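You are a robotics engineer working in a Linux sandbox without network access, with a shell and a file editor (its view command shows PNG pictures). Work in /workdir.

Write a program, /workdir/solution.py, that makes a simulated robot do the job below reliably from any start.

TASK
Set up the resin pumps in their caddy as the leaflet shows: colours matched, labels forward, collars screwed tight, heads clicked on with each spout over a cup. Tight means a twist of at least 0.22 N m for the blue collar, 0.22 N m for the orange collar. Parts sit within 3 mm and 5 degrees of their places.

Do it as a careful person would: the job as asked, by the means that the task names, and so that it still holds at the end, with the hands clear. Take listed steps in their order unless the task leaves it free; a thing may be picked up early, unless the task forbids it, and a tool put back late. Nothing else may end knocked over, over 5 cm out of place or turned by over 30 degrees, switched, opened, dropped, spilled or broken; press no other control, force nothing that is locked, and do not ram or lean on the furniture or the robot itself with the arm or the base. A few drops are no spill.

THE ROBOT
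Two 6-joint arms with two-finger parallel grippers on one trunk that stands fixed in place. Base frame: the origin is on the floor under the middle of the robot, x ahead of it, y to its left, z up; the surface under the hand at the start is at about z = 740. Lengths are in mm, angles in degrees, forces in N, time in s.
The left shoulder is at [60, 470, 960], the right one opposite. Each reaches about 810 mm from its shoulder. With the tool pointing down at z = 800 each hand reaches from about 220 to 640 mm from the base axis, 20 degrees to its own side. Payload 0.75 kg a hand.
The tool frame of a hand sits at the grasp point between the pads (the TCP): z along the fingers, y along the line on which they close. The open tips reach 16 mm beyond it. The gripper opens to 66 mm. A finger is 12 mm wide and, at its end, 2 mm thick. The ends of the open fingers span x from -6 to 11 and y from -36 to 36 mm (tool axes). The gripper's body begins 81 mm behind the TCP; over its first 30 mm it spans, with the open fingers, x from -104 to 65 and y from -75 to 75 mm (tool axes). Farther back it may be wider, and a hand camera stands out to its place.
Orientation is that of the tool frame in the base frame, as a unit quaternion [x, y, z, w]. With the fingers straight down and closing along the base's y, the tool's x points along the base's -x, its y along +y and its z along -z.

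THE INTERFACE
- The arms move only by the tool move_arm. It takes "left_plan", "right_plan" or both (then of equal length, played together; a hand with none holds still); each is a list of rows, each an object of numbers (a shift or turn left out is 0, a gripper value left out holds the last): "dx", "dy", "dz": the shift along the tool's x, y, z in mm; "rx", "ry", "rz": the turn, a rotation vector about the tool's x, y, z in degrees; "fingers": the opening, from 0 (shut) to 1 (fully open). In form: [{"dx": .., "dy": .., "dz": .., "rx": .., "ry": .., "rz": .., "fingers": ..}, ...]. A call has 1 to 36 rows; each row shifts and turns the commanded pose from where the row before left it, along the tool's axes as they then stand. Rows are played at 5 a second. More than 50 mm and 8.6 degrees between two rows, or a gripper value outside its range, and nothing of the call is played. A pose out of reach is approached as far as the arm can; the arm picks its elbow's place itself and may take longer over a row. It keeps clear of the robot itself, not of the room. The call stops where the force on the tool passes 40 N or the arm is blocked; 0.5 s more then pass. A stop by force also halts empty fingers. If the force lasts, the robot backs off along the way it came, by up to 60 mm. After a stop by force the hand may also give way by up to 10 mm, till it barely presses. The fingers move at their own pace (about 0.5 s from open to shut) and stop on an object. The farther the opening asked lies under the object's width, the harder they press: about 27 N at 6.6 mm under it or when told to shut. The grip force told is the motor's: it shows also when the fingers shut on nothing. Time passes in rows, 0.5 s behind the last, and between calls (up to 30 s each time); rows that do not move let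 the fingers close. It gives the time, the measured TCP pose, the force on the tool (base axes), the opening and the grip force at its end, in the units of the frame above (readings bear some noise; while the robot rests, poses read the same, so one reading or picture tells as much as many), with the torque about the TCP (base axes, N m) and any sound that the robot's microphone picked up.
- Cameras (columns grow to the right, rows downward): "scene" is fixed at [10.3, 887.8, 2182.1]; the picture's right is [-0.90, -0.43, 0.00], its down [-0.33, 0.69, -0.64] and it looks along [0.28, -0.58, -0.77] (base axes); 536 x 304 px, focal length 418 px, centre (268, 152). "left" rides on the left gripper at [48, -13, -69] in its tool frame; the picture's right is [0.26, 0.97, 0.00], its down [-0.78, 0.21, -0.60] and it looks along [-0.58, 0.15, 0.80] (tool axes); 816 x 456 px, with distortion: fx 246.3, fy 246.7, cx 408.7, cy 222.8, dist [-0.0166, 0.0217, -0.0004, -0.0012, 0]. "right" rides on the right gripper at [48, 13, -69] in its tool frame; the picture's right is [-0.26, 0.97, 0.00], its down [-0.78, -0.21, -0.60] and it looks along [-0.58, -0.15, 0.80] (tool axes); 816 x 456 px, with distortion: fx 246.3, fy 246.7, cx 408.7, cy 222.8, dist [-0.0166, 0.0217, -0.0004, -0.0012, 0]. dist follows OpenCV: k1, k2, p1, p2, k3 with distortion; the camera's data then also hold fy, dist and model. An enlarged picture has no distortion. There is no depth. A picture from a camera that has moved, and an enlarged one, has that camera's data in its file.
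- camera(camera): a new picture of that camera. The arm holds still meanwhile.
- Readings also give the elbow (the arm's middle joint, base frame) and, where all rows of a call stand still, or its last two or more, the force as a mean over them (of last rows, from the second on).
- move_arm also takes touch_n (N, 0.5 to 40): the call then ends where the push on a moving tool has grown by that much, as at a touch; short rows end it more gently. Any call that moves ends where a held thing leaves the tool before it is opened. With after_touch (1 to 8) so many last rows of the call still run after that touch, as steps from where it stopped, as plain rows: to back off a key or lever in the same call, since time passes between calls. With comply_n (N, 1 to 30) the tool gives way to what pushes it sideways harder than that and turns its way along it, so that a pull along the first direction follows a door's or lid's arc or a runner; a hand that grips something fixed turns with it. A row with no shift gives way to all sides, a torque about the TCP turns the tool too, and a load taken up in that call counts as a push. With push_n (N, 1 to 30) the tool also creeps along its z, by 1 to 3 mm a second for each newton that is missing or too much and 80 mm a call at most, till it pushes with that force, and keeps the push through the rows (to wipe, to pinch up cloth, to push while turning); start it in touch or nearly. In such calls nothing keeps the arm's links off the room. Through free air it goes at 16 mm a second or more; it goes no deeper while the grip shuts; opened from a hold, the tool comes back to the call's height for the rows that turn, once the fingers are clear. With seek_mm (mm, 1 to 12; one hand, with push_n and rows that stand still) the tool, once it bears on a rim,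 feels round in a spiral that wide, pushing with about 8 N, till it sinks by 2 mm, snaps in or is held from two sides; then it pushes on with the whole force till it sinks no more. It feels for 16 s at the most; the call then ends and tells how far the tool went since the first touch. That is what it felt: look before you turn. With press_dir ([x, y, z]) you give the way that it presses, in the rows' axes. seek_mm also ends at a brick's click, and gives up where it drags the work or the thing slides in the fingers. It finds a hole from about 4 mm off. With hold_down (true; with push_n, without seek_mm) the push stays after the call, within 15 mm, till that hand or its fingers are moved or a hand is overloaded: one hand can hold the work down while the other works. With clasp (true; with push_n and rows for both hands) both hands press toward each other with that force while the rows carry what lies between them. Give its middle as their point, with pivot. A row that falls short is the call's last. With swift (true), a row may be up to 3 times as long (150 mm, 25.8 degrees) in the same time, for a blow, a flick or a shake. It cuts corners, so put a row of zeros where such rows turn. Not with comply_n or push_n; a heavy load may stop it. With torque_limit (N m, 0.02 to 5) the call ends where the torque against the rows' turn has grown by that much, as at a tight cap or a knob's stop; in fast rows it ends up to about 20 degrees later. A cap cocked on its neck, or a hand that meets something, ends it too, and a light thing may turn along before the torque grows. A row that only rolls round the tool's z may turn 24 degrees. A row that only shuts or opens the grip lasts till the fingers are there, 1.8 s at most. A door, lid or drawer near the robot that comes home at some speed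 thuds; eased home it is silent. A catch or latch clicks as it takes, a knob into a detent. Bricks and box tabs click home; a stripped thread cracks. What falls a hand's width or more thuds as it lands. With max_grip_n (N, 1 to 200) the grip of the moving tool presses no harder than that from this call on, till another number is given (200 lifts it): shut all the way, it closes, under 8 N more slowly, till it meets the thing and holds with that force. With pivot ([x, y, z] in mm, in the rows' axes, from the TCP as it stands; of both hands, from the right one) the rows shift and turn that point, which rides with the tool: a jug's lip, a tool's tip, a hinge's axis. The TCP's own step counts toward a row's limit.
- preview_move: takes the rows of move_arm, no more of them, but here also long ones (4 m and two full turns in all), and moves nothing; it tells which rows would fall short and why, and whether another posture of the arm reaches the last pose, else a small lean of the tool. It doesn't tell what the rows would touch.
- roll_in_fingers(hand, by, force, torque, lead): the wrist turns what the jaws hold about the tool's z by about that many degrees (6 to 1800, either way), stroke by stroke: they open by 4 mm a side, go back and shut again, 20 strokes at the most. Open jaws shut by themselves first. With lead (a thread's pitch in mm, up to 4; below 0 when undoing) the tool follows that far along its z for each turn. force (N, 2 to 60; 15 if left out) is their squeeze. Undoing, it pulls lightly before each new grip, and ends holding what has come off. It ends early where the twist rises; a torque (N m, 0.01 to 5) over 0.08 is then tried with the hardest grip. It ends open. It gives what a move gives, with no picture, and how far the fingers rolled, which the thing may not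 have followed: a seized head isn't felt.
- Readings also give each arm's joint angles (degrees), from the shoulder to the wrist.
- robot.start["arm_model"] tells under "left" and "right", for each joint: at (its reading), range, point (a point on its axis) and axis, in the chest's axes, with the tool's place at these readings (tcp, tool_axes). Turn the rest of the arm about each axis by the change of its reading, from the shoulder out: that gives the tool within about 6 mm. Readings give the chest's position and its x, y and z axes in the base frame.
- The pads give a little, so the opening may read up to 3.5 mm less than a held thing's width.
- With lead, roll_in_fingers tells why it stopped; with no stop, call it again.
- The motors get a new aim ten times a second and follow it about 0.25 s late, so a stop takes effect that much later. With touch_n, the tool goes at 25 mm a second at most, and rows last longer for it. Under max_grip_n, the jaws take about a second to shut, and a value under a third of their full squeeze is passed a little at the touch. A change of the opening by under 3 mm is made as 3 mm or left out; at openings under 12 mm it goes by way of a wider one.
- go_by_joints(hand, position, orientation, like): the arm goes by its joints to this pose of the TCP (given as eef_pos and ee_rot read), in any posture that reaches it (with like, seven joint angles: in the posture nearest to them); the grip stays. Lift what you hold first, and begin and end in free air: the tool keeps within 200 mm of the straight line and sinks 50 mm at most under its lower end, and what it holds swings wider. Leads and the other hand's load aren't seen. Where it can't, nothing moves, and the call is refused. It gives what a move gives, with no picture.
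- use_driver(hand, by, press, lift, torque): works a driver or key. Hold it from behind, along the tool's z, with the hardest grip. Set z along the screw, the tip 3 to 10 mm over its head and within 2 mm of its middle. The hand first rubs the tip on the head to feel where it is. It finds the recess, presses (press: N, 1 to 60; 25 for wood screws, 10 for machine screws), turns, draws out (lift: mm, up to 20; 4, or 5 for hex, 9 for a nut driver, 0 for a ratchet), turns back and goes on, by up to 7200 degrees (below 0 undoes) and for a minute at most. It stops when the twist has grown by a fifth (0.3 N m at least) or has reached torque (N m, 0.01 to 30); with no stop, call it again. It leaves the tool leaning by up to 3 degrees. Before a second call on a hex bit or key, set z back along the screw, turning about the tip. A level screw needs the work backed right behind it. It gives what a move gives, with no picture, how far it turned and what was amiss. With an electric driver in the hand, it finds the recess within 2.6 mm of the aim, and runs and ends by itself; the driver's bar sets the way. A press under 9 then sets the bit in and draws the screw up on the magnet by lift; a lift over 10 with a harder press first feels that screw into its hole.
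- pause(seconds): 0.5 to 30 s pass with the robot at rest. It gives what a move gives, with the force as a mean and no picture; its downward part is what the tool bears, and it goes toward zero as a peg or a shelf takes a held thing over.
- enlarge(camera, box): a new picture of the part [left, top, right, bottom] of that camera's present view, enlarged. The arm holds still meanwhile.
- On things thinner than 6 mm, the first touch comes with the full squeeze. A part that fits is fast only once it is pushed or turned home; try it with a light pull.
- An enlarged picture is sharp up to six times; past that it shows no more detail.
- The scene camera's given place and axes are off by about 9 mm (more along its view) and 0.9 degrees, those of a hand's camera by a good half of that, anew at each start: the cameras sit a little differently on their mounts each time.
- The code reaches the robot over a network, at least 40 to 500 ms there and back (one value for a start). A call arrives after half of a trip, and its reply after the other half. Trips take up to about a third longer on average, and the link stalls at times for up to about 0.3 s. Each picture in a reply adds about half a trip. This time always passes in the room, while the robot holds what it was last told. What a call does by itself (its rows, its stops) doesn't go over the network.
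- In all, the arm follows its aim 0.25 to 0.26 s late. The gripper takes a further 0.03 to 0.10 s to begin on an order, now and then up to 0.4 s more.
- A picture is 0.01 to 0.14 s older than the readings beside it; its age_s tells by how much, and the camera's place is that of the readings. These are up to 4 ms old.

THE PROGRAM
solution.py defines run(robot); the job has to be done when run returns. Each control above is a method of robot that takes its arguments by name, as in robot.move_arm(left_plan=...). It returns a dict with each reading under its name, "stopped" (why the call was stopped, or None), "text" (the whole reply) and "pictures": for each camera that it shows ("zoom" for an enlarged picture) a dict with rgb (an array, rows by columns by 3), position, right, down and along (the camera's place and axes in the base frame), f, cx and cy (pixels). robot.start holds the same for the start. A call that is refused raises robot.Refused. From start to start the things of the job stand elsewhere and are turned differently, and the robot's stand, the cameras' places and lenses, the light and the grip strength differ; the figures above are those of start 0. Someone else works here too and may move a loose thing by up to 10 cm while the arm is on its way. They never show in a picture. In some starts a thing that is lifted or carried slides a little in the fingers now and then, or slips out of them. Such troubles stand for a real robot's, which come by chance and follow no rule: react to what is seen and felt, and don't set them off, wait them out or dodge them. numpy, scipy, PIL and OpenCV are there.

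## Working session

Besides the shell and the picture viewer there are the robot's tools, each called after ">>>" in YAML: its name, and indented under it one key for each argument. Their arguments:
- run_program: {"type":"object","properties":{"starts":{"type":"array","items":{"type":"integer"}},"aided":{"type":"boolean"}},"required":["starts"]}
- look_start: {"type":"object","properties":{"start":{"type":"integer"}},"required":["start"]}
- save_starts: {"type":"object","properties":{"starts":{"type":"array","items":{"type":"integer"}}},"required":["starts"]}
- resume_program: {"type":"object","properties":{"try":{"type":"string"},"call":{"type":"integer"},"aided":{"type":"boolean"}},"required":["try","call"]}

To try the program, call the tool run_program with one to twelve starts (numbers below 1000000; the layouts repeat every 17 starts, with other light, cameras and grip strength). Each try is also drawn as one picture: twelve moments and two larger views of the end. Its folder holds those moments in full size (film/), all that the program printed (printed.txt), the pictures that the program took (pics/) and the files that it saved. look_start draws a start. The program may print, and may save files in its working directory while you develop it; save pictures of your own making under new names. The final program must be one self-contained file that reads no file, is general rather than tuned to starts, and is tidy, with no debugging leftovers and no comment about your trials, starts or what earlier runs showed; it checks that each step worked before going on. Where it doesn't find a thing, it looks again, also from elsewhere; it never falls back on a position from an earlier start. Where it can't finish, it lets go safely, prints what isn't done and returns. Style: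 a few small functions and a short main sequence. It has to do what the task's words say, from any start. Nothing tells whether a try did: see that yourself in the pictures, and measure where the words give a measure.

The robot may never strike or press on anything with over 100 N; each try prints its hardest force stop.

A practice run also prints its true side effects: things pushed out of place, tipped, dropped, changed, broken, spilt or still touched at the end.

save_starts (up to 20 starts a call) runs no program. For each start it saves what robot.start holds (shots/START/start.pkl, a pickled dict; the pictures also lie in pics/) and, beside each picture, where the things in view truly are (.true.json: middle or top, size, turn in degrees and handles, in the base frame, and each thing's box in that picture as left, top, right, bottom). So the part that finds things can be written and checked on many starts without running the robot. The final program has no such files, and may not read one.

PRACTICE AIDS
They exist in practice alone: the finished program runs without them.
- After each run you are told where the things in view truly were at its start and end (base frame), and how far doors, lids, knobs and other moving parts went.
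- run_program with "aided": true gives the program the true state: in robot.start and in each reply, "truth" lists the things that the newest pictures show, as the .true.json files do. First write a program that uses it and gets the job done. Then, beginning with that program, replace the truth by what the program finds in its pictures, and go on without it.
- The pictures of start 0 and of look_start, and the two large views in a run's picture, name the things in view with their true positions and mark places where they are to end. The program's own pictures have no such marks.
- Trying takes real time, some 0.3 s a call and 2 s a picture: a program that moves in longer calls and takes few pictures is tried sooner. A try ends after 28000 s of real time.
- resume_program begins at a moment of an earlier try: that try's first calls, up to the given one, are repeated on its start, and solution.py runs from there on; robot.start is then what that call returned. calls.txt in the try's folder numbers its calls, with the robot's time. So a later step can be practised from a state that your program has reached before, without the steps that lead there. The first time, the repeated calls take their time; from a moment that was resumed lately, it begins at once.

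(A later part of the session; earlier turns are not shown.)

```bash
cd /workdir; cat src/g_look.py
```

```text
# ---------------------------------------------------------------- looking

SEARCH_SPOTS = [(540, -70), (480, -330), (500, 160), (440, -480), (630, 200), (610, -400), (400, 280),
                (330, -80), (300, -320), (300, 150), (650, 50), (640, -200), (560, 380), (300, -520), (580, -560)]
LOOSE = ("bottle", "collar", "head", "cup")


def by_nearness(point):
    return sorted(world.arms, key=lambda arm: norm(arm.shoulder - point))


def make_way(arm):
    """Takes the other arm aside, unless it holds something."""
    if not arm.other().held:
        try:
            park(arm.other())
        except Trouble:
            if not arm.held:
                park(arm)
                park(arm.other())


def look(arms, target, *wishes):
    """Brings the camera that is best placed to look at a target, the first arm's if it is about as good; gives that arm."""
    choices = [(cost + 2.5 * rank, q, arm) for rank, arm in enumerate(arms) for cost, q in viewpoints(arm, target, *wishes)]
    if not choices:
        raise Trouble("no camera can get a view")
    _, q, arm = min(choices, key=lambda choice: choice[0])
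    make_way(arm)
    go(arm, q, FULL_OPENING)
    return arm


def find_fingers(arm):
    """Learns how the camera sits on its mount from where the fingers show."""
    picture = photograph(arm, carry(arm.pose(), combos((-25, 25), (-55, 55), (-25, 25)).T))
    starts = arm.pose() @ shift(*combos(*[(-7, 0, 7)] * 3))
    fit = max((Fit(picture, arm.hand, T, np.diag(spread(3, 0.4) ** 2)) for T in starts), key=lambda fit: fit.contrast)
    if fit.quality > 0.7:
        world.fuse(fit.residual, fit.noise)
    return fit.quality > 0.7


def confirm(picture, thing):
    """Tells whether a thing shows where it is believed to be, and learns what the picture tells of it."""
    found = track(picture, thing)
    if found:
        set_label(thing, thing.labels + read_label(picture, thing, thing.pose()))
    return found


def refit(picture, thing):
    """Finds a thing that has slid or tipped a little from where it is believed to be."""
    changes, pivot = np.vstack([np.zeros(6), np.diag(spread(7, 18)), -np.diag(spread(7, 18))]), thing.pivot()
    if thing.parent in world.arms:
        changes = np.vstack([changes, np.outer((-50, -40, -30, -9, 9, 30, 40, 50), np.eye(6)[4])])
    starts = [thing.pose() @ pivot @ twist(change) @ inv(pivot) for change in changes]
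    fit = max((Fit(picture, thing, T, thing.covariance(spread(4, 7))) for T in starts), key=lambda fit: fit.quality)
    if fit.quality < GOOD_FIT + 0.12 or match(picture, thing, fit.T)[0] < 0.3:
        return False
    thing.put(fit.T, spread(6, 8), thing.parent)
    world.fuse(fit.residual, fit.noise)
    return True


def recognise(arm, thing):
    """Looks at a thing from where the arm stands, and round about if it has moved; tells whether it was found."""
    picture = photograph(arm, thing.marks(100, 12))
    if confirm(picture, thing) or thing.kind in LIES and refit(picture, thing):
        return True
    fit = discover(photograph(arm, thing.marks(100, 110)), thing, thing.middle())
    if fit:
        adopt(fit)
    return bool(fit) and confirm(photograph(arm, thing.marks(100, 12)), thing)


def view(thing, slant, directions, arms=None):
    """Looks at a thing from another direction than those listed and adds it to them; tells whether it was found."""
    arm = look(arms or by_nearness(thing.middle()), thing.middle(), 130 + thing.radius, slant, directions, thing)
    directions.append(thing.middle() - arm.camera.pose()[:3, 3])
    return recognise(arm, thing)


def scan(spot, things, slant):
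    """Looks over the table round a spot for these things; gives places where their colours show unexplained."""
    arm = look(by_nearness(spot), spot, 330, slant)
    picture = photograph(arm, spot + combos((-150, 150), (-150, 150), (0, 90)).T)
    for thing in world.all("caddy", "rack", "board"):
        if thing.known:
            track(picture, thing)
    for thing in things:
        fit = not thing.known and discover(picture, thing)
        if fit:
            adopt(fit)
            confirm(picture, thing)
    return [lead for thing in things if not thing.known for lead in likely_spots(picture, thing)[:1]]


def search(*things, near=None, count=40):
    """Looks over the table, from one place after another and closer at what may be them, till these things are found."""
    spots = [np.array([*spot, TABLE + 10]) for spot in SEARCH_SPOTS]
    if near is not None:
        spots = sorted(spots + [np.r_[near[:2], TABLE + 10]], key=lambda spot: norm(spot - near))
    agenda, followed = [(spot, slant) for slant in (15, 45) for spot in spots], []
    for _ in range(count):
        if agenda and not all(thing.known for thing in things):
            spot, slant = agenda.pop(0)
            with contextlib.suppress(Trouble):
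                for lead in scan(spot, things, slant):
                    tried = sum(norm(lead - other) < 70 for other in followed)
                    if tried < 2:
                        followed.append(lead)
                        agenda.insert(1 + 3 * tried, (lead, 20 + 25 * tried))
    missing = [str(thing) for thing in things if not thing.known]
    if missing:
        raise Trouble("cannot find the " + ", ".join(missing))


def sight(thing, views, arms):
    """Looks at a thing till it has been seen from so many sides; tells whether it was seen at all."""
    directions, found = [], 0
    for slant in (15, 45, 35, 25, 50)[:views + 2]:
        found += found < views and view(thing, slant, directions, arms)
    return found > 0


def locate(thing, views=2, arms=None):
    """Makes sure where a thing is; if it is gone, looks where it may have dropped into, and then everywhere."""
    if thing.known and sight(thing, views, arms):
        return
    if thing.fast:
        raise Trouble(f"cannot make out the {thing}")
    last = thing.middle() if thing.middle()[2] > TABLE else None
    for base, local in thing.seats.items():
        thing.put(base.pose() @ local, spread(3, 3), base)
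        if sight(thing, views, arms):
            return
    for _ in range(3):
        thing.known = False
        search(thing, near=last)
        if sight(thing, views, arms):
            return
    thing.known = False
    raise Trouble(f"cannot make out the {thing}")


def find_leaflet(leaflet):
    for y in (-100, 0, -200):
        if not leaflet.known:
            spot = np.array([740, y, TABLE + 60])
            arm = look(world.arms[::-1], spot, 470, 55, [(0.3, 1, -0.7), (0.3, -1, -0.7)])
            place_leaflet(leaflet, photograph(arm, spot + combos((-150, 300), (-400, 400), (-60, 260)).T))


def find_rack():
    rack = world.one("rack")
    locate(rack, 1)
    rack.shape(rack_pieces())
    for pump in world.all("pump"):
        pump.seats[rack] = shift(*RACK_HOLE[pump.colour])
        pump.put(rack.pose() @ pump.seats[rack], spread(1.5, 1.5))


def check_loose_things():
    for thing in sorted(world.all(*LOOSE), key=lambda thing: thing.middle()[1]):
        locate(thing, 1)


def survey():
    """Finds everything on the table, and learns the errors of both arms from the caddy."""
    for arm in world.arms:
        park(arm)
        for y in (350, 250, 150):
            if find_fingers(arm):
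                break
            look([arm], np.array([300, y * arm.side, TABLE]), 330, 10)
    for arm in world.arms[::-1]:
        locate(world.one("caddy"), 4, [arm])
    find_rack()
    find_leaflet(world.one("leaflet"))
    search(*world.all(*LOOSE))
    with contextlib.suppress(Trouble):
        search(world.one("board"), near=world.all("bottle")[0].middle(), count=5)
    check_loose_things()
```

```bash
cd /workdir; cat src/i_hands.py
```

```text
# ---------------------------------------------------------------- taking and letting go

HEADROOM = {"bottle": 4, "pump": 4, "collar": 7.5, "head": 7.5, "cup": 4}  # how far above its place a thing may bear
NUDGED = np.array([1, 1, 0.1, 0.1, 0.1, 0.5])  # how far the work may have shifted a thing that stands in it


def has_moved(thing, before):
    change = untwist(inv(before) @ thing.pose())
    return norm(thing.middle() - carry(before, thing.centre)) > 14 or norm(change[3:]) > 14


def approach(arm, thing, grip, opening, posture):
    """Goes to a posture short of a grip and then closer, making sure that the thing is still there."""
    before = thing.pose()
    make_way(arm)
    go(arm, posture, opening)
    for short in (BACK_OFF, 0.55 * BACK_OFF):
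        settle(arm, thing.pose() @ grip @ shift(z=-short), 3, tries=2)
        if not recognise(arm, thing) or has_moved(thing, before):
            raise Trouble(f"the {thing} is not where it was")
    settle(arm, thing.pose() @ grip @ shift(z=-short), 2.5, tries=2)


def close_on(arm, thing, grip, width, posture):
    """Moves in from a posture short of the grip and pinches the thing."""
    approach(arm, thing, grip, opening_for(width), posture)
    if settle(arm, thing.pose() @ grip, 2.2, tries=4, blocked=7) < 5:
        centre(arm, thing.pose() @ grip)
        set_fingers(arm, 0, max_grip_n=SQUEEZE[thing.kind])
        if -7 < arm.opening - width < 8:
            return
    thing.loosen(spread(5, 5) if thing.kind in LIES else FLAT / 5)
    let_go(arm, opening_for(width))
    raise Trouble(f"the fingers did not get hold of the {thing}")


def hold(arm, thing, grip):
    """From now on the thing goes with this hand."""
    thing.put(arm.pose() @ inv(grip), spread(2, 3), arm)
    arm.held, arm.width = thing, arm.opening


def still_holds(arm):
    return arm.opening > arm.width - 5


def check_grip(arm, *also, slid=1.0):
    """Measures how the held thing sits in the fingers; gives whether it showed, and the picture, which takes in these points too."""
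    thing = arm.held
    if not still_holds(arm):
        raise Trouble(f"the {thing} has slipped out of the fingers")
    thing.loosen(slid * spread(1.5, 2))
    picture = photograph(arm, np.vstack([thing.marks(100, 15), *also]))
    return confirm(picture, thing) or refit(picture, thing), picture


def let_go(arm, opening):
    """Opens the fingers and draws them back."""
    if arm.held and arm.held.parent is arm:
        arm.held.put(arm.held.pose(), spread(3, 4))
    set_fingers(arm, opening)
    arm.held = None
    slide(arm, arm.pose() @ shift(z=-BACK_OFF))


def pick_up(thing, options, grip):
    arm, (pose, width) = options.arm, options.grips.one(grip)
    try:
        close_on(arm, thing, pose, width, options.q[0][grip])
    except Trouble:
        options.grips.costs[:, options.grips.widths == width] += 1
        raise
    thing.taken_from = thing.pose()
    hold(arm, thing, pose)
    slide(arm, shift(z=LIFT[thing.kind]) @ arm.pose(), 10)
    check_grip(arm)


def hand_over(giver, grip, width):
    """Passes what one hand holds to the other, which takes it with this grip."""
    thing, taker = giver.held, giver.other()
    offering, waiting = meeting(giver, thing, grip)
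    go(giver, offering)
    check_grip(giver)
    close_on(taker, thing, grip, width, waiting)
    hold(taker, thing, grip)
    let_go(giver, opening_for(giver.width))
    check_grip(taker)
    park(giver)


def landmarks(base):
    """The things that show where a base is: with a pump, also its bottle and the collar that is screwed onto that."""
    if base.kind != "pump":
        return [base]
    collar = world.one("collar", base.colour)
    return [world.one("bottle", base.colour), base] + [collar] * collar.fast


def compare(arm, place, watched):
    """Measures the held thing against the base of its place."""
    thing = arm.held
    seat = carry(place.pose(), thing.corners[thing.corners[:, 2] > -20] * 1.2)
    seen, *pictures = check_grip(arm, seat, slid=0.2)
    if watched:
        pictures.append(photograph(arm.other(), np.vstack([thing.marks(100, 10 if seen else 40), seat])))
        seen = confirm(pictures[1], thing) or refit(pictures[1], thing) or seen
    if place.base and not seen:
        raise Trouble(f"the {thing} does not show in the fingers")
    if place.base and not sum(confirm(picture, mark) for picture in pictures for mark in landmarks(place.base)):
        base = landmarks(place.base)[0]
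        before = base.pose()
        if not recognise(arm.other() if watched else arm, base) or has_moved(base, before):
            raise Trouble(f"the {base} is not where it was")


def vagueness(thing, base):
    """The level direction in which it is least clear where a thing's foot is over a base, as long as the doubt."""
    foot = carry(thing.pose(), thing.corners[:, 2].min() * UP)[0]
    H = (adjoint(shift(*-foot)) @ (thing.jacobian() - base.jacobian()))[:2]
    sizes, ways = np.linalg.eigh(H @ world.covariance @ H.T)
    return np.r_[ways[:, -1], 0] * np.sqrt(sizes[-1])


def call_watcher(arm, place, directions):
    """Brings the other hand's camera to look at a place from a side not yet listed, and lists it; tells whether it could."""
    spot, vague = place.pose()[:3, 3] + 20 * UP, unit(vagueness(arm.held, place.base))
    unlike = directions[-2:] + [spot - arm.camera.pose()[:3, 3], vague - 0.45 * UP, -vague - 0.45 * UP]
    with contextlib.suppress(Trouble):
        watcher = look([arm.other()], spot, 160, 65, unlike, arm.held, place.heights[0])
        directions.append(spot - watcher.camera.pose()[:3, 3])
        return True


def size_up(arm, place, directions):
    """Measures the held thing against its place from one side after another till that is clear; tells whether it is watched."""
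    watched = False
    landmarks(place.base)[0].loosen(NUDGED)
    for _ in range(3):
        watched = call_watcher(arm, place, directions) or watched
        compare(arm, place, watched)
        log("SITS vague", arm.held, vagueness(arm.held, place.base))
        if norm(vagueness(arm.held, place.base)) < 1.3:
            break
    return watched


def wiggle(arm, point):
    """Moves this point of the tool round a small spiral and back to its middle; gives why it stopped, if it did."""
    angles = np.arange(0, 1100, 45)
    spiral = carry(turn("z", angles), [(1, 0, 0)])[:, 0] * np.interp(angles, (0, 900, 1080), (1.5, 4.5, 0))[:, None]
    return follow(arm, [fine_step(arm, point, aside, weights=(4, 4, 0.2)) for aside in spiral], 2, 1)


def ease_down(arm, goal, point, rim, loose=True):
    """Lowers the tool towards goal in small steps till it bears on something; gives how far it stays above.

    Till it is past the rim, the wrist steers it; where a loose fit catches, it is wiggled once.
    """
    def miss():
        return (carry(goal, point) - carry(arm.pose(), point))[0]

    reach = -arm.screws(arm.pose()[:3, 3])[2, 1]
    pressed, waited, wiggles = 0, 0, int(loose)
    while miss()[2] < 1.5:
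        height, steering, sink = -miss()[2], 0.7 * (-miss()[2] > rim - 3 and pressed < 3), 0
        if pressed < 0.66 * reach + 2 * (wiggles < loose) + 8 * (height > rim + 5):
            waited = waited + 1 if height < rim + 7 and steering * norm(miss()[:2]) > 1 and waited < 2 else 0
            sink, turning = 0 if waited else 3, untwist(goal @ inv(arm.pose()))[3:] * steering
            move = np.r_[miss()[:2] * steering, -sink]
            if follow(arm, [fine_step(arm, point, move, turning, (4, 4, 1 if sink else 0.2), sink > 0)]):
                raise Trouble(f"the {arm.name} hand was stopped")
        elif wiggles and height > 3:
            wiggle(arm, point)
            wiggles -= 1
        else:
            break
        sunk = height + miss()[2]
        pressed = 0 if sunk > 2.5 else max(pressed + sink - sunk, 0)
    if pressed > 3:
        strain_by(arm, np.eye(6)[1] * (1 - pressed) / reach)
    return -miss()[2]


def askew(thing, place):
    return angle_between(thing.pose()[:3, 2], place.pose()[:3, 2]) > 8


def bring_over(arm, place):
    """Carries the held thing to above its place; gives the turn in which it will sit."""
    thing = arm.held
    grips = Grips(inv(thing.local)[None], [arm.width], place.extra[:, None])
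    options = Options(arm, thing, place.pose(), place.heights[0], grips)
    options.costs += detour(options, arm.joints(), options.q[2])
    heading = next(options.ranked(), None)
    if heading is None:
        raise Trouble(f"the {thing} cannot be set down as it is held")
    make_way(arm)
    go(arm, options.q[2][heading])
    check_grip(arm)
    return turn("z", HEADINGS[heading[0]])


def lower(arm, place, heading, watched):
    """Lowers the held thing into its place, looking at both on the way; if it tips or catches, lifts it again and gives False."""
    thing = arm.held
    for height in place.heights:
        goal = shift(z=height) @ place.pose() @ heading @ inv(thing.local)
        if askew(thing, place) or settle(arm, goal, 2.5, carry(thing.local, -height * UP), tries=2, blocked=8) > 10:
            break
        compare(arm, place, watched)
    else:
        above = ease_down(arm, place.pose() @ heading @ inv(thing.local), thing.local[:3, 3], height - 10)
        if above < HEADROOM[thing.kind] or not place.base:
            return True
    slide(arm, shift(z=place.heights[0] + place.pose()[2, 3] - thing.pose()[2, 3]) @ arm.pose(), 10)
    return False


def set_down(arm, place):
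    """Sets the held thing down in its place; starts anew, watched from another side, if it turns in the fingers or catches."""
    thing, directions = arm.held, []
    if place.base:
        thing.seats[place.base] = place.local
    for _ in range(4):
        heading = bring_over(arm, place)
        if not askew(thing, place) and lower(arm, place, heading, place.base and size_up(arm, place, directions)):
            thing.put(likeness(thing, place.pose() @ heading, thing.pose()), spread(2, 3), place.base)
            return make_way(arm)
    raise Trouble(f"the {thing} does not go into its place")


def plan_drag(thing, frame, grips):
    """The options, grip and shift that best drag a thing into the open; the grips are given in a frame on it."""
    drags = turn("z", HEADINGS)[:, None] @ shift(np.arange(10, 71, 10)) @ turn("z", -HEADINGS)[:, None]
    ends, choices = carry(drags[:, -1], thing.middle())[:, 0], []
    for arm in world.arms:
        options = Options(arm, thing, frame, 10, grips)
        distances = options.room.tree.query
        free = distances(carry(drags, thing.marks(60)))[0].min(2).sum(1) + 3 * distances(ends + 80 * UP)[0]
        for grip, way in itertools.product(itertools.islice(options.ranked(), 25), np.flatnonzero(in_work_area(ends - (60, 0, 0)))):
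            pose, width = grips.one(grip)
            path = follow_range(arm, options.room, drags[way] @ frame @ pose, options.q[1][grip], width)
            if len(path) == len(drags[way]):
                choices.append((options.costs[grip] + 2 * strain(path[-1]) - free[way] / 50, options, grip, drags[way, -1]))
    if not choices:
        raise Trouble(f"no grip takes the {thing}")
    return min(choices, key=lambda choice: choice[0])[1:]


def pinch_foot(bottle):
    """Takes a lying bottle by its foot and drags it; gives the shift."""
    lean = np.arange(-90, 91, 10)
    grips = Grips(shift(z=14) @ turn("y", lean), 0 * lean + 56, 0.0, (0, 90, 180, 270))
    options, grip, drag = plan_drag(bottle, bottle.pose(), grips)
    close_on(options.arm, bottle, *grips.one(grip), options.q[0][grip])
    slide(options.arm, drag @ options.arm.pose(), 8)
    let_go(options.arm, FULL_OPENING)
    return drag


def hook_top(thing):
    """Sets the fingertips on a thing, or into its hole, and drags it; they stand a little apart, so that shutting them frees it."""
    top = shift(*thing.middle()[:2], thing.marks(300)[:, 2].max() - 3)
    lean, roll = combos(range(0, 51, 10), range(0, 360, 30))
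    tips = Grips(turn("y", 180 + lean) @ turn("z", roll) @ shift(*-FINGERTIPS), 0 * lean, lean / 20)
    options, grip, drag = plan_drag(thing, top, tips)
    arm, pose = options.arm, inv(thing.pose()) @ top @ tips.poses[grip]
    approach(arm, thing, pose, 5, options.q[0][grip])
    settle(arm, shift(z=9) @ thing.pose() @ pose, 2, tries=3)
    ease_down(arm, shift(z=-7) @ thing.pose() @ pose, FINGERTIPS, 8, loose=False)
    for move in (shift(z=-6), drag, shift(z=12)):
        slide(arm, move @ arm.pose(), 8)
    let_go(arm, 0)
    return drag


def draw_out(thing):
    """Drags a thing that no grip lifts out into the open."""
    drag = pinch_foot(thing) if thing.kind == "bottle" else hook_top(thing)
    thing.put(drag @ thing.pose(), spread(8, 12))


def carry_towards(thing, goal):
    """Takes a thing to its place or, failing that, to where it can be taken better."""
    for padding in (PADDING, 0, -4):
        cost, options, grip, second, place = plan_transfer(thing, goal, padding)
        if np.isfinite(cost):
            break
    else:
        return draw_out(thing)
    arm = options.arm
    pick_up(thing, options, grip)
    if second:
        hand_over(arm, *options.grips.one(second))
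        arm = arm.other()
    set_down(arm, place)
    let_go(arm, opening_for(arm.width))


def lay_aside(arm):
    """Lifts what the hand holds and leaves it in a free place or where it came from, as low as the hand can go."""
    thing = arm.held
    with contextlib.suppress(Trouble):
        slide(arm, shift(z=LIFT[thing.kind]) @ arm.pose())
    places = [*rest_places(thing), Place(thing, None, thing.taken_from, (LIFT[thing.kind], 10))]
    for spare, place in itertools.product((0, 5, 12, 30), places):
        with contextlib.suppress(Trouble):
            if still_holds(arm):
                return set_down(arm, Place(thing, place.base, shift(z=spare) @ place.local, place.heights, place.extra))


def recover():
    """Empties the hands after a step has gone wrong."""
    for arm in world.arms:
        thing = arm.held
        if thing:
            if still_holds(arm):
                lay_aside(arm)
            lost = not still_holds(arm)
            with contextlib.suppress(Trouble):
                let_go(arm, opening_for(arm.width))
            thing.known = not lost


# ---------------------------------------------------------------- drawing the caddy within reach

WORK_PLACE = np.array([335.0, -75.0, 180.0])
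LAG_PER_MM = 2.3


def flat_pose(place):
    return shift(place[..., 0], place[..., 1], TABLE) @ turn("z", place[..., 2])


@functools.cache
def caddy_grips(caddy):
    """Grips on the two inner pocket walls together, and for a long reach on one outer wall."""
    y, flip, lean, side = combos((12, 20, 28, 36, 44), (90, -90), range(-40, 41, 10), (-14, -7, 0, 7, 14))
    tips = turn("y", 180 + lean) @ turn("x", side) @ shift(z=-13)
    both = shift(0, y, 25 + np.abs(side) / 3) @ turn("z", flip) @ tips
    one = [shift(x, y, 26) @ turn("z", flip) @ tips for x in (-86, 86)]
    cost = np.abs(side) / 5 + np.abs(lean) / 40
    grips = Grips(np.vstack([both] + one), np.repeat([52.5, 4.8, 4.8], len(y)), np.r_[cost, cost + 9, cost + 9], [0])
    hands = {width: hand_pieces(1, opening_for(width))[5:] for width in set(grips.widths)}
    cross_walls = caddy.cloud[np.abs(caddy.cloud[:, 1] - POCKET["blue"][1]) > 28]
    for kind, width in enumerate(grips.widths):
        gap = -depth_inside(hands[width], carry(inv(grips.poses[0, kind]), cross_walls))
        grips.costs[0, kind] += 2 * ramp(gap, 14, 5) if gap > 5 else np.inf
    return grips


def caddy_way(caddy, room):
    """Poses along which the caddy slides to the work place, as clear of other things as can be."""
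    start = np.r_[caddy.pose()[:2, 3], WORK_PLACE[2] + wrap(yaw_of(caddy.pose()) - WORK_PLACE[2])]
    rim, draw = caddy.pieces[0].skin(14), np.random.default_rng(0)
    rim = rim[(rim[:, 2] < 8) & (np.abs(rim[:, :2] / (110, 75)).max(1) > 0.9)]
    best, least = np.array([start + (WORK_PLACE - start) * share for share in (0, 0.3, 0.6, 1)]), np.inf
    for trial in range(600):
        stops = best + draw.normal(size=(4, 3)) * np.outer((0, 1, 1, 0.3), (1, 1, 0.6)) * trial * (600 - trial) / 4000
        path = np.vstack([np.linspace(a, b, 12, endpoint=False) for a, b in zip(stops, stops[1:])] + [stops[-1]])
        points = carry(flat_pose(path), rim)
        gaps = np.minimum(room.tree.query(points, distance_upper_bound=30)[0], points[..., 0] - STAND_FRONT).min(1)
        cost = (8 * np.maximum(ramp(gaps, 30, 0) - ramp(gaps[0], 30, 0) * (gaps[0] < 20) / 2, 0).max() ** 2 + 4 * ramp(gaps, 30, 0).mean()
                + norm(np.diff(stops, axis=0) * (1, 1, 1.5), axis=1).sum() / 150 + norm((stops[-1] - WORK_PLACE) / (15, 20, 8)) ** 2)
        if cost < least:
            best, least, way = stops, cost, path
    return flat_pose(way)


def haul(arm, room, poses, width):
    """Takes the hand that holds the caddy through these poses; gives by how much the caddy's turn lags at the end.

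    The lag shows in how far the walls prise the fingers open, and the hand turns on by as much.
    """
    shut, lead, lag = arm.opening, 0, 0
    for part in np.array_split(poses, 3) + [poses[[-1] * 4]] * 2:
        turned = turn("z", np.linspace(lead, lag, len(part) + 1)[1:]) @ part
        turned[:, :3, 3] = part[:, :3, 3]
        path = follow_range(arm, room, turned, arm.joints(), width)
        stopped = not len(path) or follow(arm, path, 8, 3)
        lead, lag = lag, -np.sign(arm.torque[2]) * LAG_PER_MM * max(arm.opening - shut, 0) * (width > 10)
        if stopped or len(path) < len(part):
            break
    return lag


def drag_caddy(caddy, leeway):
    """Takes the caddy by its pocket walls as far along its way as one grip allows; tells whether it was there."""
    arm = by_nearness(caddy.middle())[0]
    locate(caddy, 1, [arm])
    options = Options(arm, caddy, caddy.pose(), 10, caddy_grips(caddy))
    way = caddy_way(caddy, options.room)
    if norm(untwist(inv(caddy.pose()) @ way[-1]) / (22, 22, 99, 99, 99, 10)) < leeway:
        return True
    choices = []
    for grip in itertools.islice(options.ranked(), 60):
        width = options.grips.widths[grip[1]]
        path = follow_range(arm, options.room, way @ options.grips.poses[grip], options.q[1][grip], width)
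        if len(path) > 3:
            choices.append((options.costs[grip] + strain(path).mean() - 12 * len(path) / len(way), grip, width, len(path)))
    if not choices:
        raise Trouble("the caddy is out of reach")
    _, grip, width, count = min(choices)
    options.grips.costs[grip] += 1
    close_on(arm, caddy, options.grips.poses[grip], width, options.q[0][grip])
    lag = haul(arm, options.room, way[:count if width > 10 else min(count, 12)] @ inv(way[0]) @ arm.pose(), width)
    T = shift(*arm.pose()[:3, 3]) @ turn("z", -lag) @ shift(*-arm.pose()[:3, 3]) @ arm.pose() @ inv(options.grips.poses[grip])
    caddy.put(flat_pose(np.r_[T[:2, 3], yaw_of(T)]), FLAT / 3)
    relax(arm)
    let_go(arm, opening_for(width))
    return False
```

```bash
cd /workdir; cat src/d_vision.py; cat src/b_world.py
```

```text
# ---------------------------------------------------------------- pictures

# Weights on the logarithms of red, green and blue that grow towards the inside of each colour.
EDGE_WEIGHTS = {"blue": (-1, 0, 1), "orange": (1.6, -1.6, 0), "yellow": (-0.5, 1.5, -1), "wood": (1, 0, -1),
                "white": (0.25, 0.25, 0.25), "dark": (-0.25, -0.25, -0.25), "hole": (-0.25, -0.25, -0.25),
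                "finger": (-0.25, -0.25, -0.25)}
GOOD_FIT = 0.55


def ramp(value, low, high):
    return np.clip((value - low) / (high - low), 0, 1)


class Picture:
    """A pinhole picture from a hand camera, kept as logarithms less those of the table's grey."""

    def __init__(self, arm, logs, f, centre, turned=np.eye(4)):
        self.arm, self.logs, self.f, self.centre, self.turned = arm, logs, f, np.array(centre), turned
        self.size = np.array(logs.shape[1::-1])

    def pose(self):
        return self.arm.camera.pose() @ self.turned

    def eye(self):
        return self.pose()[:3, 3]

    def pixels(self, points):
        local = carry(inv(self.pose()), points)
        return local[:, :2] / np.maximum(local[:, 2:], 5) * self.f + self.centre

    def rays(self, pixels):
        return unit(np.c_[(pixels - self.centre) / self.f, np.ones(len(pixels))]) @ self.pose()[:3, :3].T

    def holds(self, pixels):
        return np.all((pixels > 3) & (pixels < self.size - 4), axis=-1)

    def grid(self, step=1):
        return np.stack(np.meshgrid(*(np.arange(0, n, step) + 0.5 for n in self.size)), -1)

    def sample(self, pixels):
        x, y = np.moveaxis(pixels - 0.5, -1, 0).astype(np.float32)
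        return cv2.remap(self.logs, x, y, cv2.INTER_LINEAR, borderMode=cv2.BORDER_REPLICATE)

    def towards(self, spot, pitch, size):
        """A small picture aimed at a spot, with this many mm a pixel there, and where it is valid."""
        local = carry(inv(self.pose()), spot)[0]
        view = Picture(self.arm, np.zeros((size, size)), norm(local) / pitch, (size / 2, size / 2), aligning(UP, local))
        pixels = self.pixels(self.eye() + 100 * view.rays(view.grid(0.5).reshape(-1, 2) - 0.25))
        pixels = pixels.reshape(2 * size, 2 * size, 2)
        view.logs = cv2.resize(self.sample(pixels), (size, size), interpolation=cv2.INTER_AREA)
        return view, self.holds(pixels[::2, ::2])


def share(logs, colour):
    """How surely pixels show this colour, from 0 to 1."""
    red, yellow, light = logs[..., 0] - logs[..., 1], logs[..., 1] - logs[..., 2], logs.mean(-1)
    dull = ramp(np.abs(red) + np.abs(yellow), 0.42, 0.3)
    if colour == "blue":
        return ramp(-red - yellow, 0.25, 0.45)
    if colour == "orange":
        return ramp(red, 0.43, 0.6)
    if colour == "yellow":
        return ramp(yellow - 2 * red, 0.3, 0.55)
    if colour == "wood":
        return ramp(red + yellow, 0.27, 0.4) * ramp(red, 0.6, 0.45) * ramp(red, 0.08, 0.16)
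    if colour == "dark":
        return dull * ramp(light, -0.45, -0.75)
    if colour == "cream":
        return dull * ramp(yellow, 0.03, 0.09) * ramp(light, -1.3, -0.9)
    return dull * ramp(light, -0.5, -0.2)


def logarithms(rgb):
    return np.log(cv2.GaussianBlur(rgb.astype(np.float32), (0, 0), 0.8) + 10)


def table_grey(picture):
    """The commonest dull and light colour over the work area."""
    pixels = picture.grid(4)
    spots = on_level(picture.eye(), picture.rays(pixels.reshape(-1, 2)), TABLE)
    logs = cv2.blur(picture.sample(pixels), (3, 3)).reshape(-1, 3)[in_work_area(spots)]
    logs = logs[(np.ptp(logs, axis=1) < 0.33) & (logs.mean(1) > np.percentile(logs.mean(1), 90) - 0.6)]
    tints = np.diff(logs)
    tree = cKDTree(tints)
    commonest = tints[tree.query_ball_point(tints, 0.025, return_length=True).argmax()]
    return np.median(logs[tree.query_ball_point(commonest, 0.04)], axis=0)


def on_level(origin, rays, height):
    return origin + rays * (height - origin[2]) / np.minimum(rays[:, 2:], -1e-3)


def in_work_area(points):
    return np.all((points[..., :2] > WORK_AREA[0]) & (points[..., :2] < WORK_AREA[1]), axis=-1)


def photograph(arm, points):
    """An enlarged picture from this hand's camera that takes in these points, as far as it can."""
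    view = world.robot.start["pictures"][arm.name]
    whole = Picture(arm, view["rgb"], view["f"], (view["cx"], view["cy"]))
    pixels = whole.pixels(points).clip(0, whole.size)
    zoom = np.clip(((np.ptp(pixels, axis=0) + 16) / whole.size).max(), 1 / 6, 1)
    corner = ((pixels.min(0) + pixels.max(0) - zoom * whole.size) / 2).clip(0, (1 - zoom) * whole.size)
    frame = np.r_[corner, corner + zoom * whole.size].round().astype(int).tolist()
    data = world.robot.enlarge(camera=arm.name, box=frame)["pictures"]["zoom"]
    place = shift(*data["position"])
    place[:3, :3] = Rotation.from_matrix(np.c_[data["right"], data["down"], data["along"]]).as_matrix()
    arm.note_pose(place @ inv(arm.mount))
    picture = Picture(arm, logarithms(data["rgb"]), data["f"], (data["cx"], data["cy"]))
    if arm.grey is None:
        arm.grey = table_grey(picture)
    picture.logs -= arm.grey
    return picture


def cast(origin, rays, bodies):
    """For each ray: how far it is to the first piece of the (thing, pose) pairs, and that piece's colour."""
    depth, colour = np.full(len(rays), np.inf), np.full(len(rays), "", "U6")
    for thing, T in bodies:
        start, ways = carry(inv(T), origin)[0], rays @ T[:3, :3]
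        near = np.flatnonzero(passes(start, ways, thing))
        for piece in thing.pieces if len(near) else ():
            chosen = near[passes(start, ways[near], piece)]
            slope = ways[chosen] @ piece.planes[:, :3].T + 1e-12
            meet = -(piece.planes[:, :3] @ start + piece.planes[:, 3]) / slope
            enter, leave = np.where(slope < 0, meet, 0).max(1), np.where(slope > 0, meet, np.inf).min(1)
            hit = (enter < leave) & (enter > 0) & (enter < depth[chosen])
            depth[chosen[hit]], colour[chosen[hit]] = enter[hit], piece.colour
    return depth, colour


def passes(start, ways, body):
    """Which rays go through the ball around a thing or piece."""
    offset = body.centre - start
    return np.maximum(ways @ offset, 0) ** 2 > offset @ offset - body.radius ** 2


def posed(things):
    return [(thing, thing.pose()) for thing in things]


# ---------------------------------------------------------------- fitting a model to edges

def outline(picture, thing, T):
    """Samples along the outline of each piece: points of the thing, pixels, normals and colours."""
    hulls = []
    for piece in thing.pieces:
        pixels = picture.pixels(carry(T, piece.corners))
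        ring = cv2.convexHull(pixels.astype(np.float32), returnPoints=False)[:, 0]
        edges = pixels[np.roll(ring, -1)] - pixels[ring]
        if piece.colour != "robot":
            hulls.append((piece, ring, edges, np.r_[0, np.cumsum(norm(edges, axis=1) + 1e-9)]))
    step = max(3, sum(hull[3][-1] for hull in hulls) / 700)
    points, normals, colours = [], [], []
    for piece, ring, edges, way in hulls:
        index, part = np.divmod(np.interp(np.arange(step / 2, way[-1], step), way, np.arange(len(way))), 1)
        index, part = index.astype(int), part[:, None]
        points.append(piece.corners[ring[index]] * (1 - part) + piece.corners[np.roll(ring, -1)[index]] * part)
        normals.append(unit(edges[index, ::-1] * (1, -1)))
        colours += [piece.colour] * len(index)
    points = np.vstack(points)
    return points, picture.pixels(carry(T, points)), np.vstack(normals), np.array(colours)


def visible_outline(picture, thing, T, others):
    """The samples that show as an edge, the colours beyond them, and their share of all such samples."""
    points, pixels, normals, colours = outline(picture, thing, T)
    eye, distance = picture.eye(), norm(carry(T, points) - picture.eye(), axis=1)
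    inward, outward = picture.rays(pixels - 1.2 * normals), picture.rays(pixels + 2.5 * normals)
    (inner, inside), (outer, beyond) = cast(eye, inward, [(thing, T)]), cast(eye, outward, [(thing, T)])
    edge = (inside == colours) & (beyond != colours) & (beyond != "robot") & (outer > distance - 1.5)
    shown = edge & picture.holds(pixels)
    for offset in (-5, 0, 5):
        chosen = np.flatnonzero(shown)
        depth, colour = cast(eye, picture.rays(pixels[chosen] + offset * normals[chosen]), others)
        alike = (colour == colours[chosen]) & (depth < outer[chosen]) & (offset > 0)
        shown[chosen[alike | (depth < np.minimum(distance, inner)[chosen] - 2)]] = False
    return points[shown], pixels[shown], normals[shown], colours[shown], beyond[shown], shown.sum() / max(edge.sum(), 1)


def nearest_edges(picture, pixels, normals, colours, beyond, reach):
    """Along each normal: how far off the best edge of the right kind lies, and how strong it is."""
    offsets = np.arange(-reach - 2, reach + 2.1, 0.5)
    profile = picture.sample(pixels[:, None] + offsets[:, None] * normals[:, None])
    offsets, drop = offsets[3:-3], profile[:, :-6] - profile[:, 6:]
    inner, outer = (np.array([EDGE_WEIGHTS.get(c, (0, 0, 0)) for c in names]) for names in (colours, beyond))
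    score = np.einsum("ntc,nc->nt", drop, inner)
    holes, plain = colours == "hole", ~inner.any(1)
    score[holes] = np.maximum(score, -np.einsum("ntc,nc->nt", drop, outer))[holes]
    score[plain] = (np.abs(drop.mean(2)) + 2 * np.abs(drop[..., 0] - drop[..., 2]))[plain]
    best = (score * np.exp(-0.5 * (offsets / reach) ** 2)).argmax(1)
    slope = norm(np.exp(profile[:, :-6]) - np.exp(profile[:, 6:]), axis=2) + 1e-9
    slope *= np.abs(offsets - offsets[best, None]) <= 1.6
    weight = np.maximum(slope - 0.6 * slope.max(1, keepdims=True), 0)
    return weight @ offsets / weight.sum(1), score[np.arange(len(best)), best]


def edge_slopes(picture, T, points, normals):
    """How far each sample moves along its normal with a twist of the thing."""
    relative = inv(picture.pose()) @ T
    local = carry(relative, points)
    by_shift = np.c_[normals, -(normals * local[:, :2]).sum(1) / local[:, 2]] * picture.f / local[:, 2:]
    by_shift = by_shift @ relative[:3, :3]
    return np.c_[by_shift, np.radians(np.cross(points, by_shift))]


class Fit:
    """A thing's pose as the edges of one picture give it, starting from a guess with that covariance."""

    def __init__(self, picture, thing, guess, covariance):
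        self.picture, self.thing, self.T = picture, thing, guess
        others, prior = posed(world.solids(thing)), inv(covariance + np.diag(spread(0.01, 0.01)))
        depth = max(carry(inv(picture.pose()) @ guess, thing.centre)[0, 2], 30)
        blur, reach = max(0.7, 0.25 * picture.f / depth), None
        for _ in range(8):
            points, pixels, normals, *colours, self.seen = visible_outline(picture, thing, self.T, others)
            if len(points) < 20:
                self.quality = self.contrast = self.seen = 0.0
                return
            if reach is None:
                J = edge_slopes(picture, self.T, points, normals)
                reach = np.clip(2.5 * np.sqrt(((J @ covariance) * J).sum(1).mean()), 4 * blur, 36)
            offset, strength = nearest_edges(picture, pixels, normals, *colours, reach)
            edges, trust = pixels + offset[:, None] * normals, ramp(strength, 0.03, 0.15)
            for step in range(4):
                misfit = ((picture.pixels(carry(self.T, points)) - edges) * normals).sum(1)
                J, scale = edge_slopes(picture, self.T, points, normals), max(blur, reach / (1.5 + step))
                weight = trust / (1 + (misfit / scale) ** 2) ** 2 * min(1, 40 / len(points)) / scale ** 2
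                pull = (J.T * weight) @ misfit + prior @ untwist(inv(guess) @ self.T)
                change = -np.linalg.solve((J.T * weight) @ J + prior, pull)
                self.T = self.T @ twist(change)
            misfit = misfit + J @ change
            if reach <= 3 * blur:
                break
            reach = max(3 * blur, reach * 0.62)
        close = 1 / (1 + (misfit / (1.5 * blur)) ** 4)
        self.quality, self.contrast = np.mean(trust * close), np.mean(strength * close)
        Q, self.slopes = np.linalg.qr(J * np.sqrt(weight)[:, None])
        self.misfit, self.relative = Q.T @ (misfit * np.sqrt(weight)), inv(picture.pose()) @ self.T
        self.noise = np.eye(6) + self.slopes @ np.diag(spread(0.15, 0.1) ** 2) @ self.slopes.T

    def residual(self):
        change = untwist(inv(self.picture.pose() @ self.relative) @ self.thing.pose())
        return self.misfit + self.slopes @ change, self.slopes @ relative_jacobian(self.picture, self.thing)

    def surprise(self):
        """How badly the fit agrees with what is believed: about 6 if it does."""
        misfit, H = self.residual()
        return misfit @ np.linalg.solve(H @ world.covariance @ H.T + self.noise, misfit)


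def relative_jacobian(picture, thing):
    return adjoint(inv(thing.pose())) @ (thing.jacobian() - picture.arm.camera.jacobian())


def fit_expected(picture, thing, slack=1.0):
    H = relative_jacobian(picture, thing)
    return Fit(picture, thing, thing.pose(), H @ world.covariance @ H.T + np.diag(spread(slack, slack) ** 2))


def track(picture, thing):
    """Refines what is believed by a thing that shows where it is expected; tells whether it does."""
    fit = fit_expected(picture, thing, 0.5)
    if fit.quality < GOOD_FIT + 0.25 * ramp(fit.seen, 0.3, 0.05) or fit.surprise() > 40:
        return False
    world.fuse(fit.residual, fit.noise)
    return True


# ---------------------------------------------------------------- what is known of the world

class World:
    """The robot, the things, and the covariance of all that is estimated."""

    def begin(self, robot):
        self.robot, self.frames, self.things, self.arms = robot, [], [], []
        self.covariance = np.zeros((0, 0))

    def enrol(self, frame, spread):
        """Adds the frame's unknowns to the filter and gives their place in it."""
        count = len(self.covariance)
        self.frames.append(frame)
        self.covariance = np.pad(self.covariance, (0, len(spread)))
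        block = slice(count, count + len(spread))
        self.covariance[block, block] = np.diag(np.square(spread))
        return block

    def fuse(self, residual, noise):
        """An iterated Kalman update; residual() gives the misfit and its Jacobian."""
        P, done = self.covariance, np.zeros(len(self.covariance))
        for _ in range(3):
            misfit, H = residual()
            gain = np.linalg.solve(H @ P @ H.T + noise, H @ P).T
            step = gain @ (H @ done - misfit) - done
            for frame in self.frames:
                frame.nudge(step[frame.block])
            done += step
        P = P - gain @ H @ P
        self.covariance = (P + P.T) / 2

    def all(self, *kinds):
        return [thing for thing in self.things if thing.kind in kinds]

    def one(self, kind, colour=None):
        return next(thing for thing in self.all(kind) if thing.colour == colour)

    def solids(self, *without):
        """Everything with a known place that can hide or be hit."""
        things = self.things + [arm.hand for arm in self.arms]
        return [thing for thing in things if thing.known and thing not in without]


world = World()


class Frame:
    """A pose that is estimated relative to a parent, or to the robot's base."""

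    def __init__(self, parent, local, spread):
        self.parent, self.local = parent, local
        self.block = world.enrol(self, spread)

    def pose(self):
        return self.parent.pose() @ self.local if self.parent else self.local

    def jacobian(self):
        """How the pose moves, in base axes, with each unknown of the filter."""
        J = self.parent.jacobian() if self.parent else np.zeros((6, len(world.covariance)))
        J[:, self.block] = adjoint(self.pose())
        return J

    def nudge(self, step):
        self.local = self.local @ twist(step)


def spread(mm, degrees):
    return np.repeat([mm, degrees], 3).astype(float)


class Thing(Frame):
    """A body made of convex pieces."""

    def __init__(self, kind, pieces, colour=None):
        super().__init__(None, np.eye(4), np.zeros(6))
        self.kind, self.colour, self.known = kind, colour, False
        self.fast = False  # screwed tight or clicked on
        self.taken_from = None  # its pose before it was last picked up
        self.seats = {}  # for each thing that it might have dropped into: its pose on that
        self.labels = np.zeros((4, 3))  # of a bottle: how often each face showed blue, orange or blank
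        self.shape(pieces)

    def shape(self, pieces):
        self.pieces, self.corners = pieces, np.vstack([piece.corners for piece in pieces])
        self.centre, self.radius = ball_around(self.corners)
        self.cloud = np.vstack([piece.skin(3 + self.radius / 50) for piece in pieces])

    def __str__(self):
        return f"{self.colour} {self.kind}" if self.colour else self.kind

    def middle(self):
        return carry(self.pose(), self.centre)[0]

    def marks(self, count, margin=0.0):
        """Some points on the thing, in the base frame, or this much farther out."""
        points = self.cloud[::len(self.cloud) // count + 1]
        return carry(self.pose(), points + margin * unit(points - self.centre))

    def pivot(self):
        """The frame about which the thing would slide and tip: the hand that holds it, or its own middle."""
        return inv(self.local) if self.parent in world.arms else shift(*self.centre)

    def covariance(self, doubt):
        A = adjoint(self.pivot())
        return A @ np.diag(np.square(doubt)) @ A.T

    def loosen(self, doubt):
        """The thing may have moved by so much along and about the axes of its pivot."""
        world.covariance[self.block, self.block] += self.covariance(doubt)

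    def put(self, T, doubt, parent=None):
        """Takes the thing to be at T and to go with parent, whatever was believed before."""
        self.parent, self.local, self.known = parent, inv(parent.pose()) @ T if parent else T, True
        world.covariance[self.block, :] = world.covariance[:, self.block] = 0
        self.loosen(doubt)
```

```bash
cd /workdir; grep -n "def cup_pieces" -A12 src/a_geometry.py; grep -n "RING\|CUP\|CADDY_FLOOR" src/*.py | head -30; sed -n '/^def viewpoints/,/^def [a-z]/p' src/f_plan.py; cat dev/w25.py; cat dev/w23.py; cat dev/w36.py; ls dev runs | head -120
```

```text
227:def cup_pieces():
228-    return [lathe([(13.8, 0), (19, 42.3)], "yellow")]
229-
230-
231-def hand_pieces(side, opening):
232-    """Fingers, rail, motor, wrist, camera and housing of the hand on this side of the robot."""
233-    housing = [(x, y, z) for y in (-23, 23) for x, z in ((-100, -102), (-114, -126), (-74, -153), (-56, -122))]
234-    pieces = [box((-22, 26), (-75, 75), (-99, -73), "robot"), box((-60, 24), (-25, 25), (-142, -99), "robot"),
235-              lathe([(36, -230), (36, -142)], "robot", sides=8), Piece(housing, "robot"),
236-              box((40, 65), (-13 * side - 12, -13 * side + 12), (-92, -70), "robot")]
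237-    for sign in (-1, 1):
238-        sections = [[(x, sign * (y + opening / 2), z) for x in xs for y in ys] for z, xs, ys in FINGER]
239-        pieces += [Piece(sections[0] + sections[1], "finger"), Piece(sum(sections[1:], []), "robot")]
src/a_geometry.py:160:RING = {"blue": (-55, -34), "orange": (55, -34)}
src/a_geometry.py:165:CADDY_FLOOR, POCKET_RIM, BOTTLE_HEIGHT, STEM_TOP = 16, 40, 128, 35.8
src/a_geometry.py:171:    pieces = [box((-110, 110), (-75, 75), (0, CADDY_FLOOR), "dark", 2)]
src/a_geometry.py:172:    span, height = np.array([-33.5, 33.5]), (CADDY_FLOOR, POCKET_RIM)
src/a_geometry.py:177:        at = shift(*RING[colour])
src/a_geometry.py:178:        pieces += [lathe([(21, CADDY_FLOOR), (21, 24)], "white", at), hole(16.4, 24, at)]
src/j_steps.py:24:        return Place(thing, caddy, shift(*POCKET[thing.colour], CADDY_FLOOR) @ turn("z", -90 * face), (48, 34))
src/j_steps.py:26:        return Place(thing, caddy, shift(*RING[colour], CADDY_FLOOR), (32, 18))
src/z_main.py:19:    ring = carry(world.one("caddy").pose(), (*RING[colour], 0))
def viewpoints(arm, target, distance, slant, unlike=(), thing=None, descent=0):
    """Postures that show target from about this distance and slant, unlike the directions named: each (cost, posture) beats the last."""
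    heading, tilt, roll, far = combos(range(0, 360, 20), (3, 18, 32, 46, 60, 72), range(0, 360, 30), (1, 1.3, 1.7, 2.3))
    sight = shift(*target) @ turn("z", heading) @ turn("y", 180 - tilt) @ turn("z", roll) @ shift(z=-distance * far)
    (q,), cost = postures(arm, sight @ turn("x", -22) @ inv(arm.camera.local))
    cost = cost / 2 + np.abs(tilt - slant) / 15 + (far - 1) * 3 + travel(q, arm.joints()) / 70
    for direction in unlike:
        cost += 4 * ramp(angle_between(sight[:, :3, 2], direction), 50, 0)
    idle = () if arm.other().held else (arm.other().hand,)
    room, load = Room(arm, *idle, descent=descent), load_points(arm.held, arm.held and arm.held.local)
    marks = thing.marks(30) if thing else np.array([target])
    others, least = posed(world.solids(thing, arm.held, arm.hand, *idle)), np.inf
    for k in np.argsort(cost):
        if cost[k] < least and room.clearance(q[k], FULL_OPENING, load) > 25:
            eye = sight[k, :3, 3]
            hidden = np.mean(cast(eye, unit(marks - eye), others)[0] < norm(marks - eye, axis=1) - 8)
            if cost[k] + 6 * hidden < least:
                least = cost[k] + 6 * hidden
                yield least, q[k]


from off import *
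ims=[]
for a in sys.argv[1:]:
    run,n=a.split(':');p=pic(run,int(n));ims.append(draw(p))
mont(ims,'/workdir/v/a.png',3,600)
from off import *
log=lambda *a:0
def load(run,call):
    d=pickle.load(open(f'/workdir/runs/{run}/'+(call if call[0]=='p' else f's{int(call):03d}')+'.pkl','rb'));restore(d);world.one('rack').shape(rack_pieces())
    for a in world.arms: a.hand.shape(hand_pieces(a.side,a.opening))
if __name__=='__main__':
    load('028_start49','p098')
    t=world.one('collar','blue'); print(t.pose()[:3,3],t.pose()[:3,2])
    for pad in ():
        t0=time.time();r=plan_transfer(t,place_for(t,'blue'),pad);print(pad,r[0],r[1] and r[1].arm.name,r[2],r[3],time.time()-t0)
    for run in ('028_start38','028_start46','028_start35'):
        ss=sorted(glob.glob(f'/workdir/runs/{run}/s[0-9]*.pkl'));print(run,[os.path.basename(s) for s in ss][:5])
        for s in ss[1:4]:
            load(run,os.path.basename(s)[1:-4])
            for t in world.all('bottle'):
                if not label_of(t): print('no label');continue
                t0=time.time();g=place_for(t,None)
                if sits(t,g): continue
                r=plan_transfer(t,g,8);print(os.path.basename(s),t,round(r[0],1),r[1] and r[1].arm.name,r[2],r[3],round(time.time()-t0,1))
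                arm=r[1].arm;t0=time.time();p=route(arm,r[1].q[0][r[2]],66);print('  route',len(p),round(time.time()-t0,1))
import re,glob,sys
import numpy as np
for f in sorted(glob.glob(f'/workdir/runs/{sys.argv[1]}*/log.txt')):
    L=open(f).read().split('\n'); cur=None; on=False
    for i,l in enumerate(L):
        if '>> install' in l: cur=l.split('install ')[1]
        if cur and 'cup' in cur and '>> ease_down' in l: on=True; rows=[]; ws=[]
        if on and 'fine' in l:
            m=re.search(r'fine \[(.*)\] z ([\d.]+)',l); rows.append((*map(float,m[1].split()),float(m[2])))
        if on and 'move_arm' in l: ws.append(float(re.search(r' w ([\d.]+)',l)[1]))
        if on and '<< ease_down' in l:
            on=False; nxt=[x for x in L[i:i+40] if 'fused' in x and 'cup' in x][:1]
            tilt=re.search(r'tilt (\S+)',nxt[0])[1] if nxt and 'tilt' in nxt[0] else '?'
            r=[x for x in rows if 760<x[3]<771]
            print(f.split('/')[-2][-2:],cur[:6],'tilt',tilt,'ease',l.split()[-1],'w',ws[0],ws[-1],' '.join(f'{x[3]-756:.0f}:({x[0]/.7:.1f},{x[1]/.7:.1f})' for x in r[:5]))
dev:
base.py
brief
cad.pkl
cal.py
ed.py
eng0.py
hook.py
kinfit.py
lay.py
ld.py
lg
ls_
m_bot.py
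m_col.py
m_fric.py
m_head.py
m_screw.py
m_sing.py
m_stair.py
m_survey.py
mkres
mont.py
off.py
s1.py
t1.py
t2.py
t3.py
t4.py
t5.py
t6.py
t7.py
t8.py
t9.py
tips.pkl
u1.py
u2.py
u3.py
u4.py
u5.py
w1.py
w10.py
w11.py
w12.py
w13.py
w14.py
w15.py
w16.py
w17.py
w18.py
w19.py
w2.py
w20.py
w21.py
w22.py
w23.py
w24.py
w25.py
w26.py
w27.py
w28.py
w29.py
w3.py
w30.py
w31.py
w32.py
w33.py
w34.py
w35.py
w36.py
w4.py
w5.py
w6.py
w7.py
w8.py
w9.py

runs:
002_start1
003_start14
004_start14
004_start7
005_start1
005_start14
005_start16
006_start7
007_start14
008_start14
009_start14
010_start17
010_start18
010_start19
010_start20
010_start21
010_start22
010_start23
010_start24
010_start25
010_start26
010_start27
010_start28
011_start29
011_start30
011_start31
011_start32
011_start33
012_start17
012_start18
012_start19
012_start22
012_start28
012_start32
013_start1
013_start11
013_start2
014_start3
014_start4
015_start4
016_start0
016_start11
```

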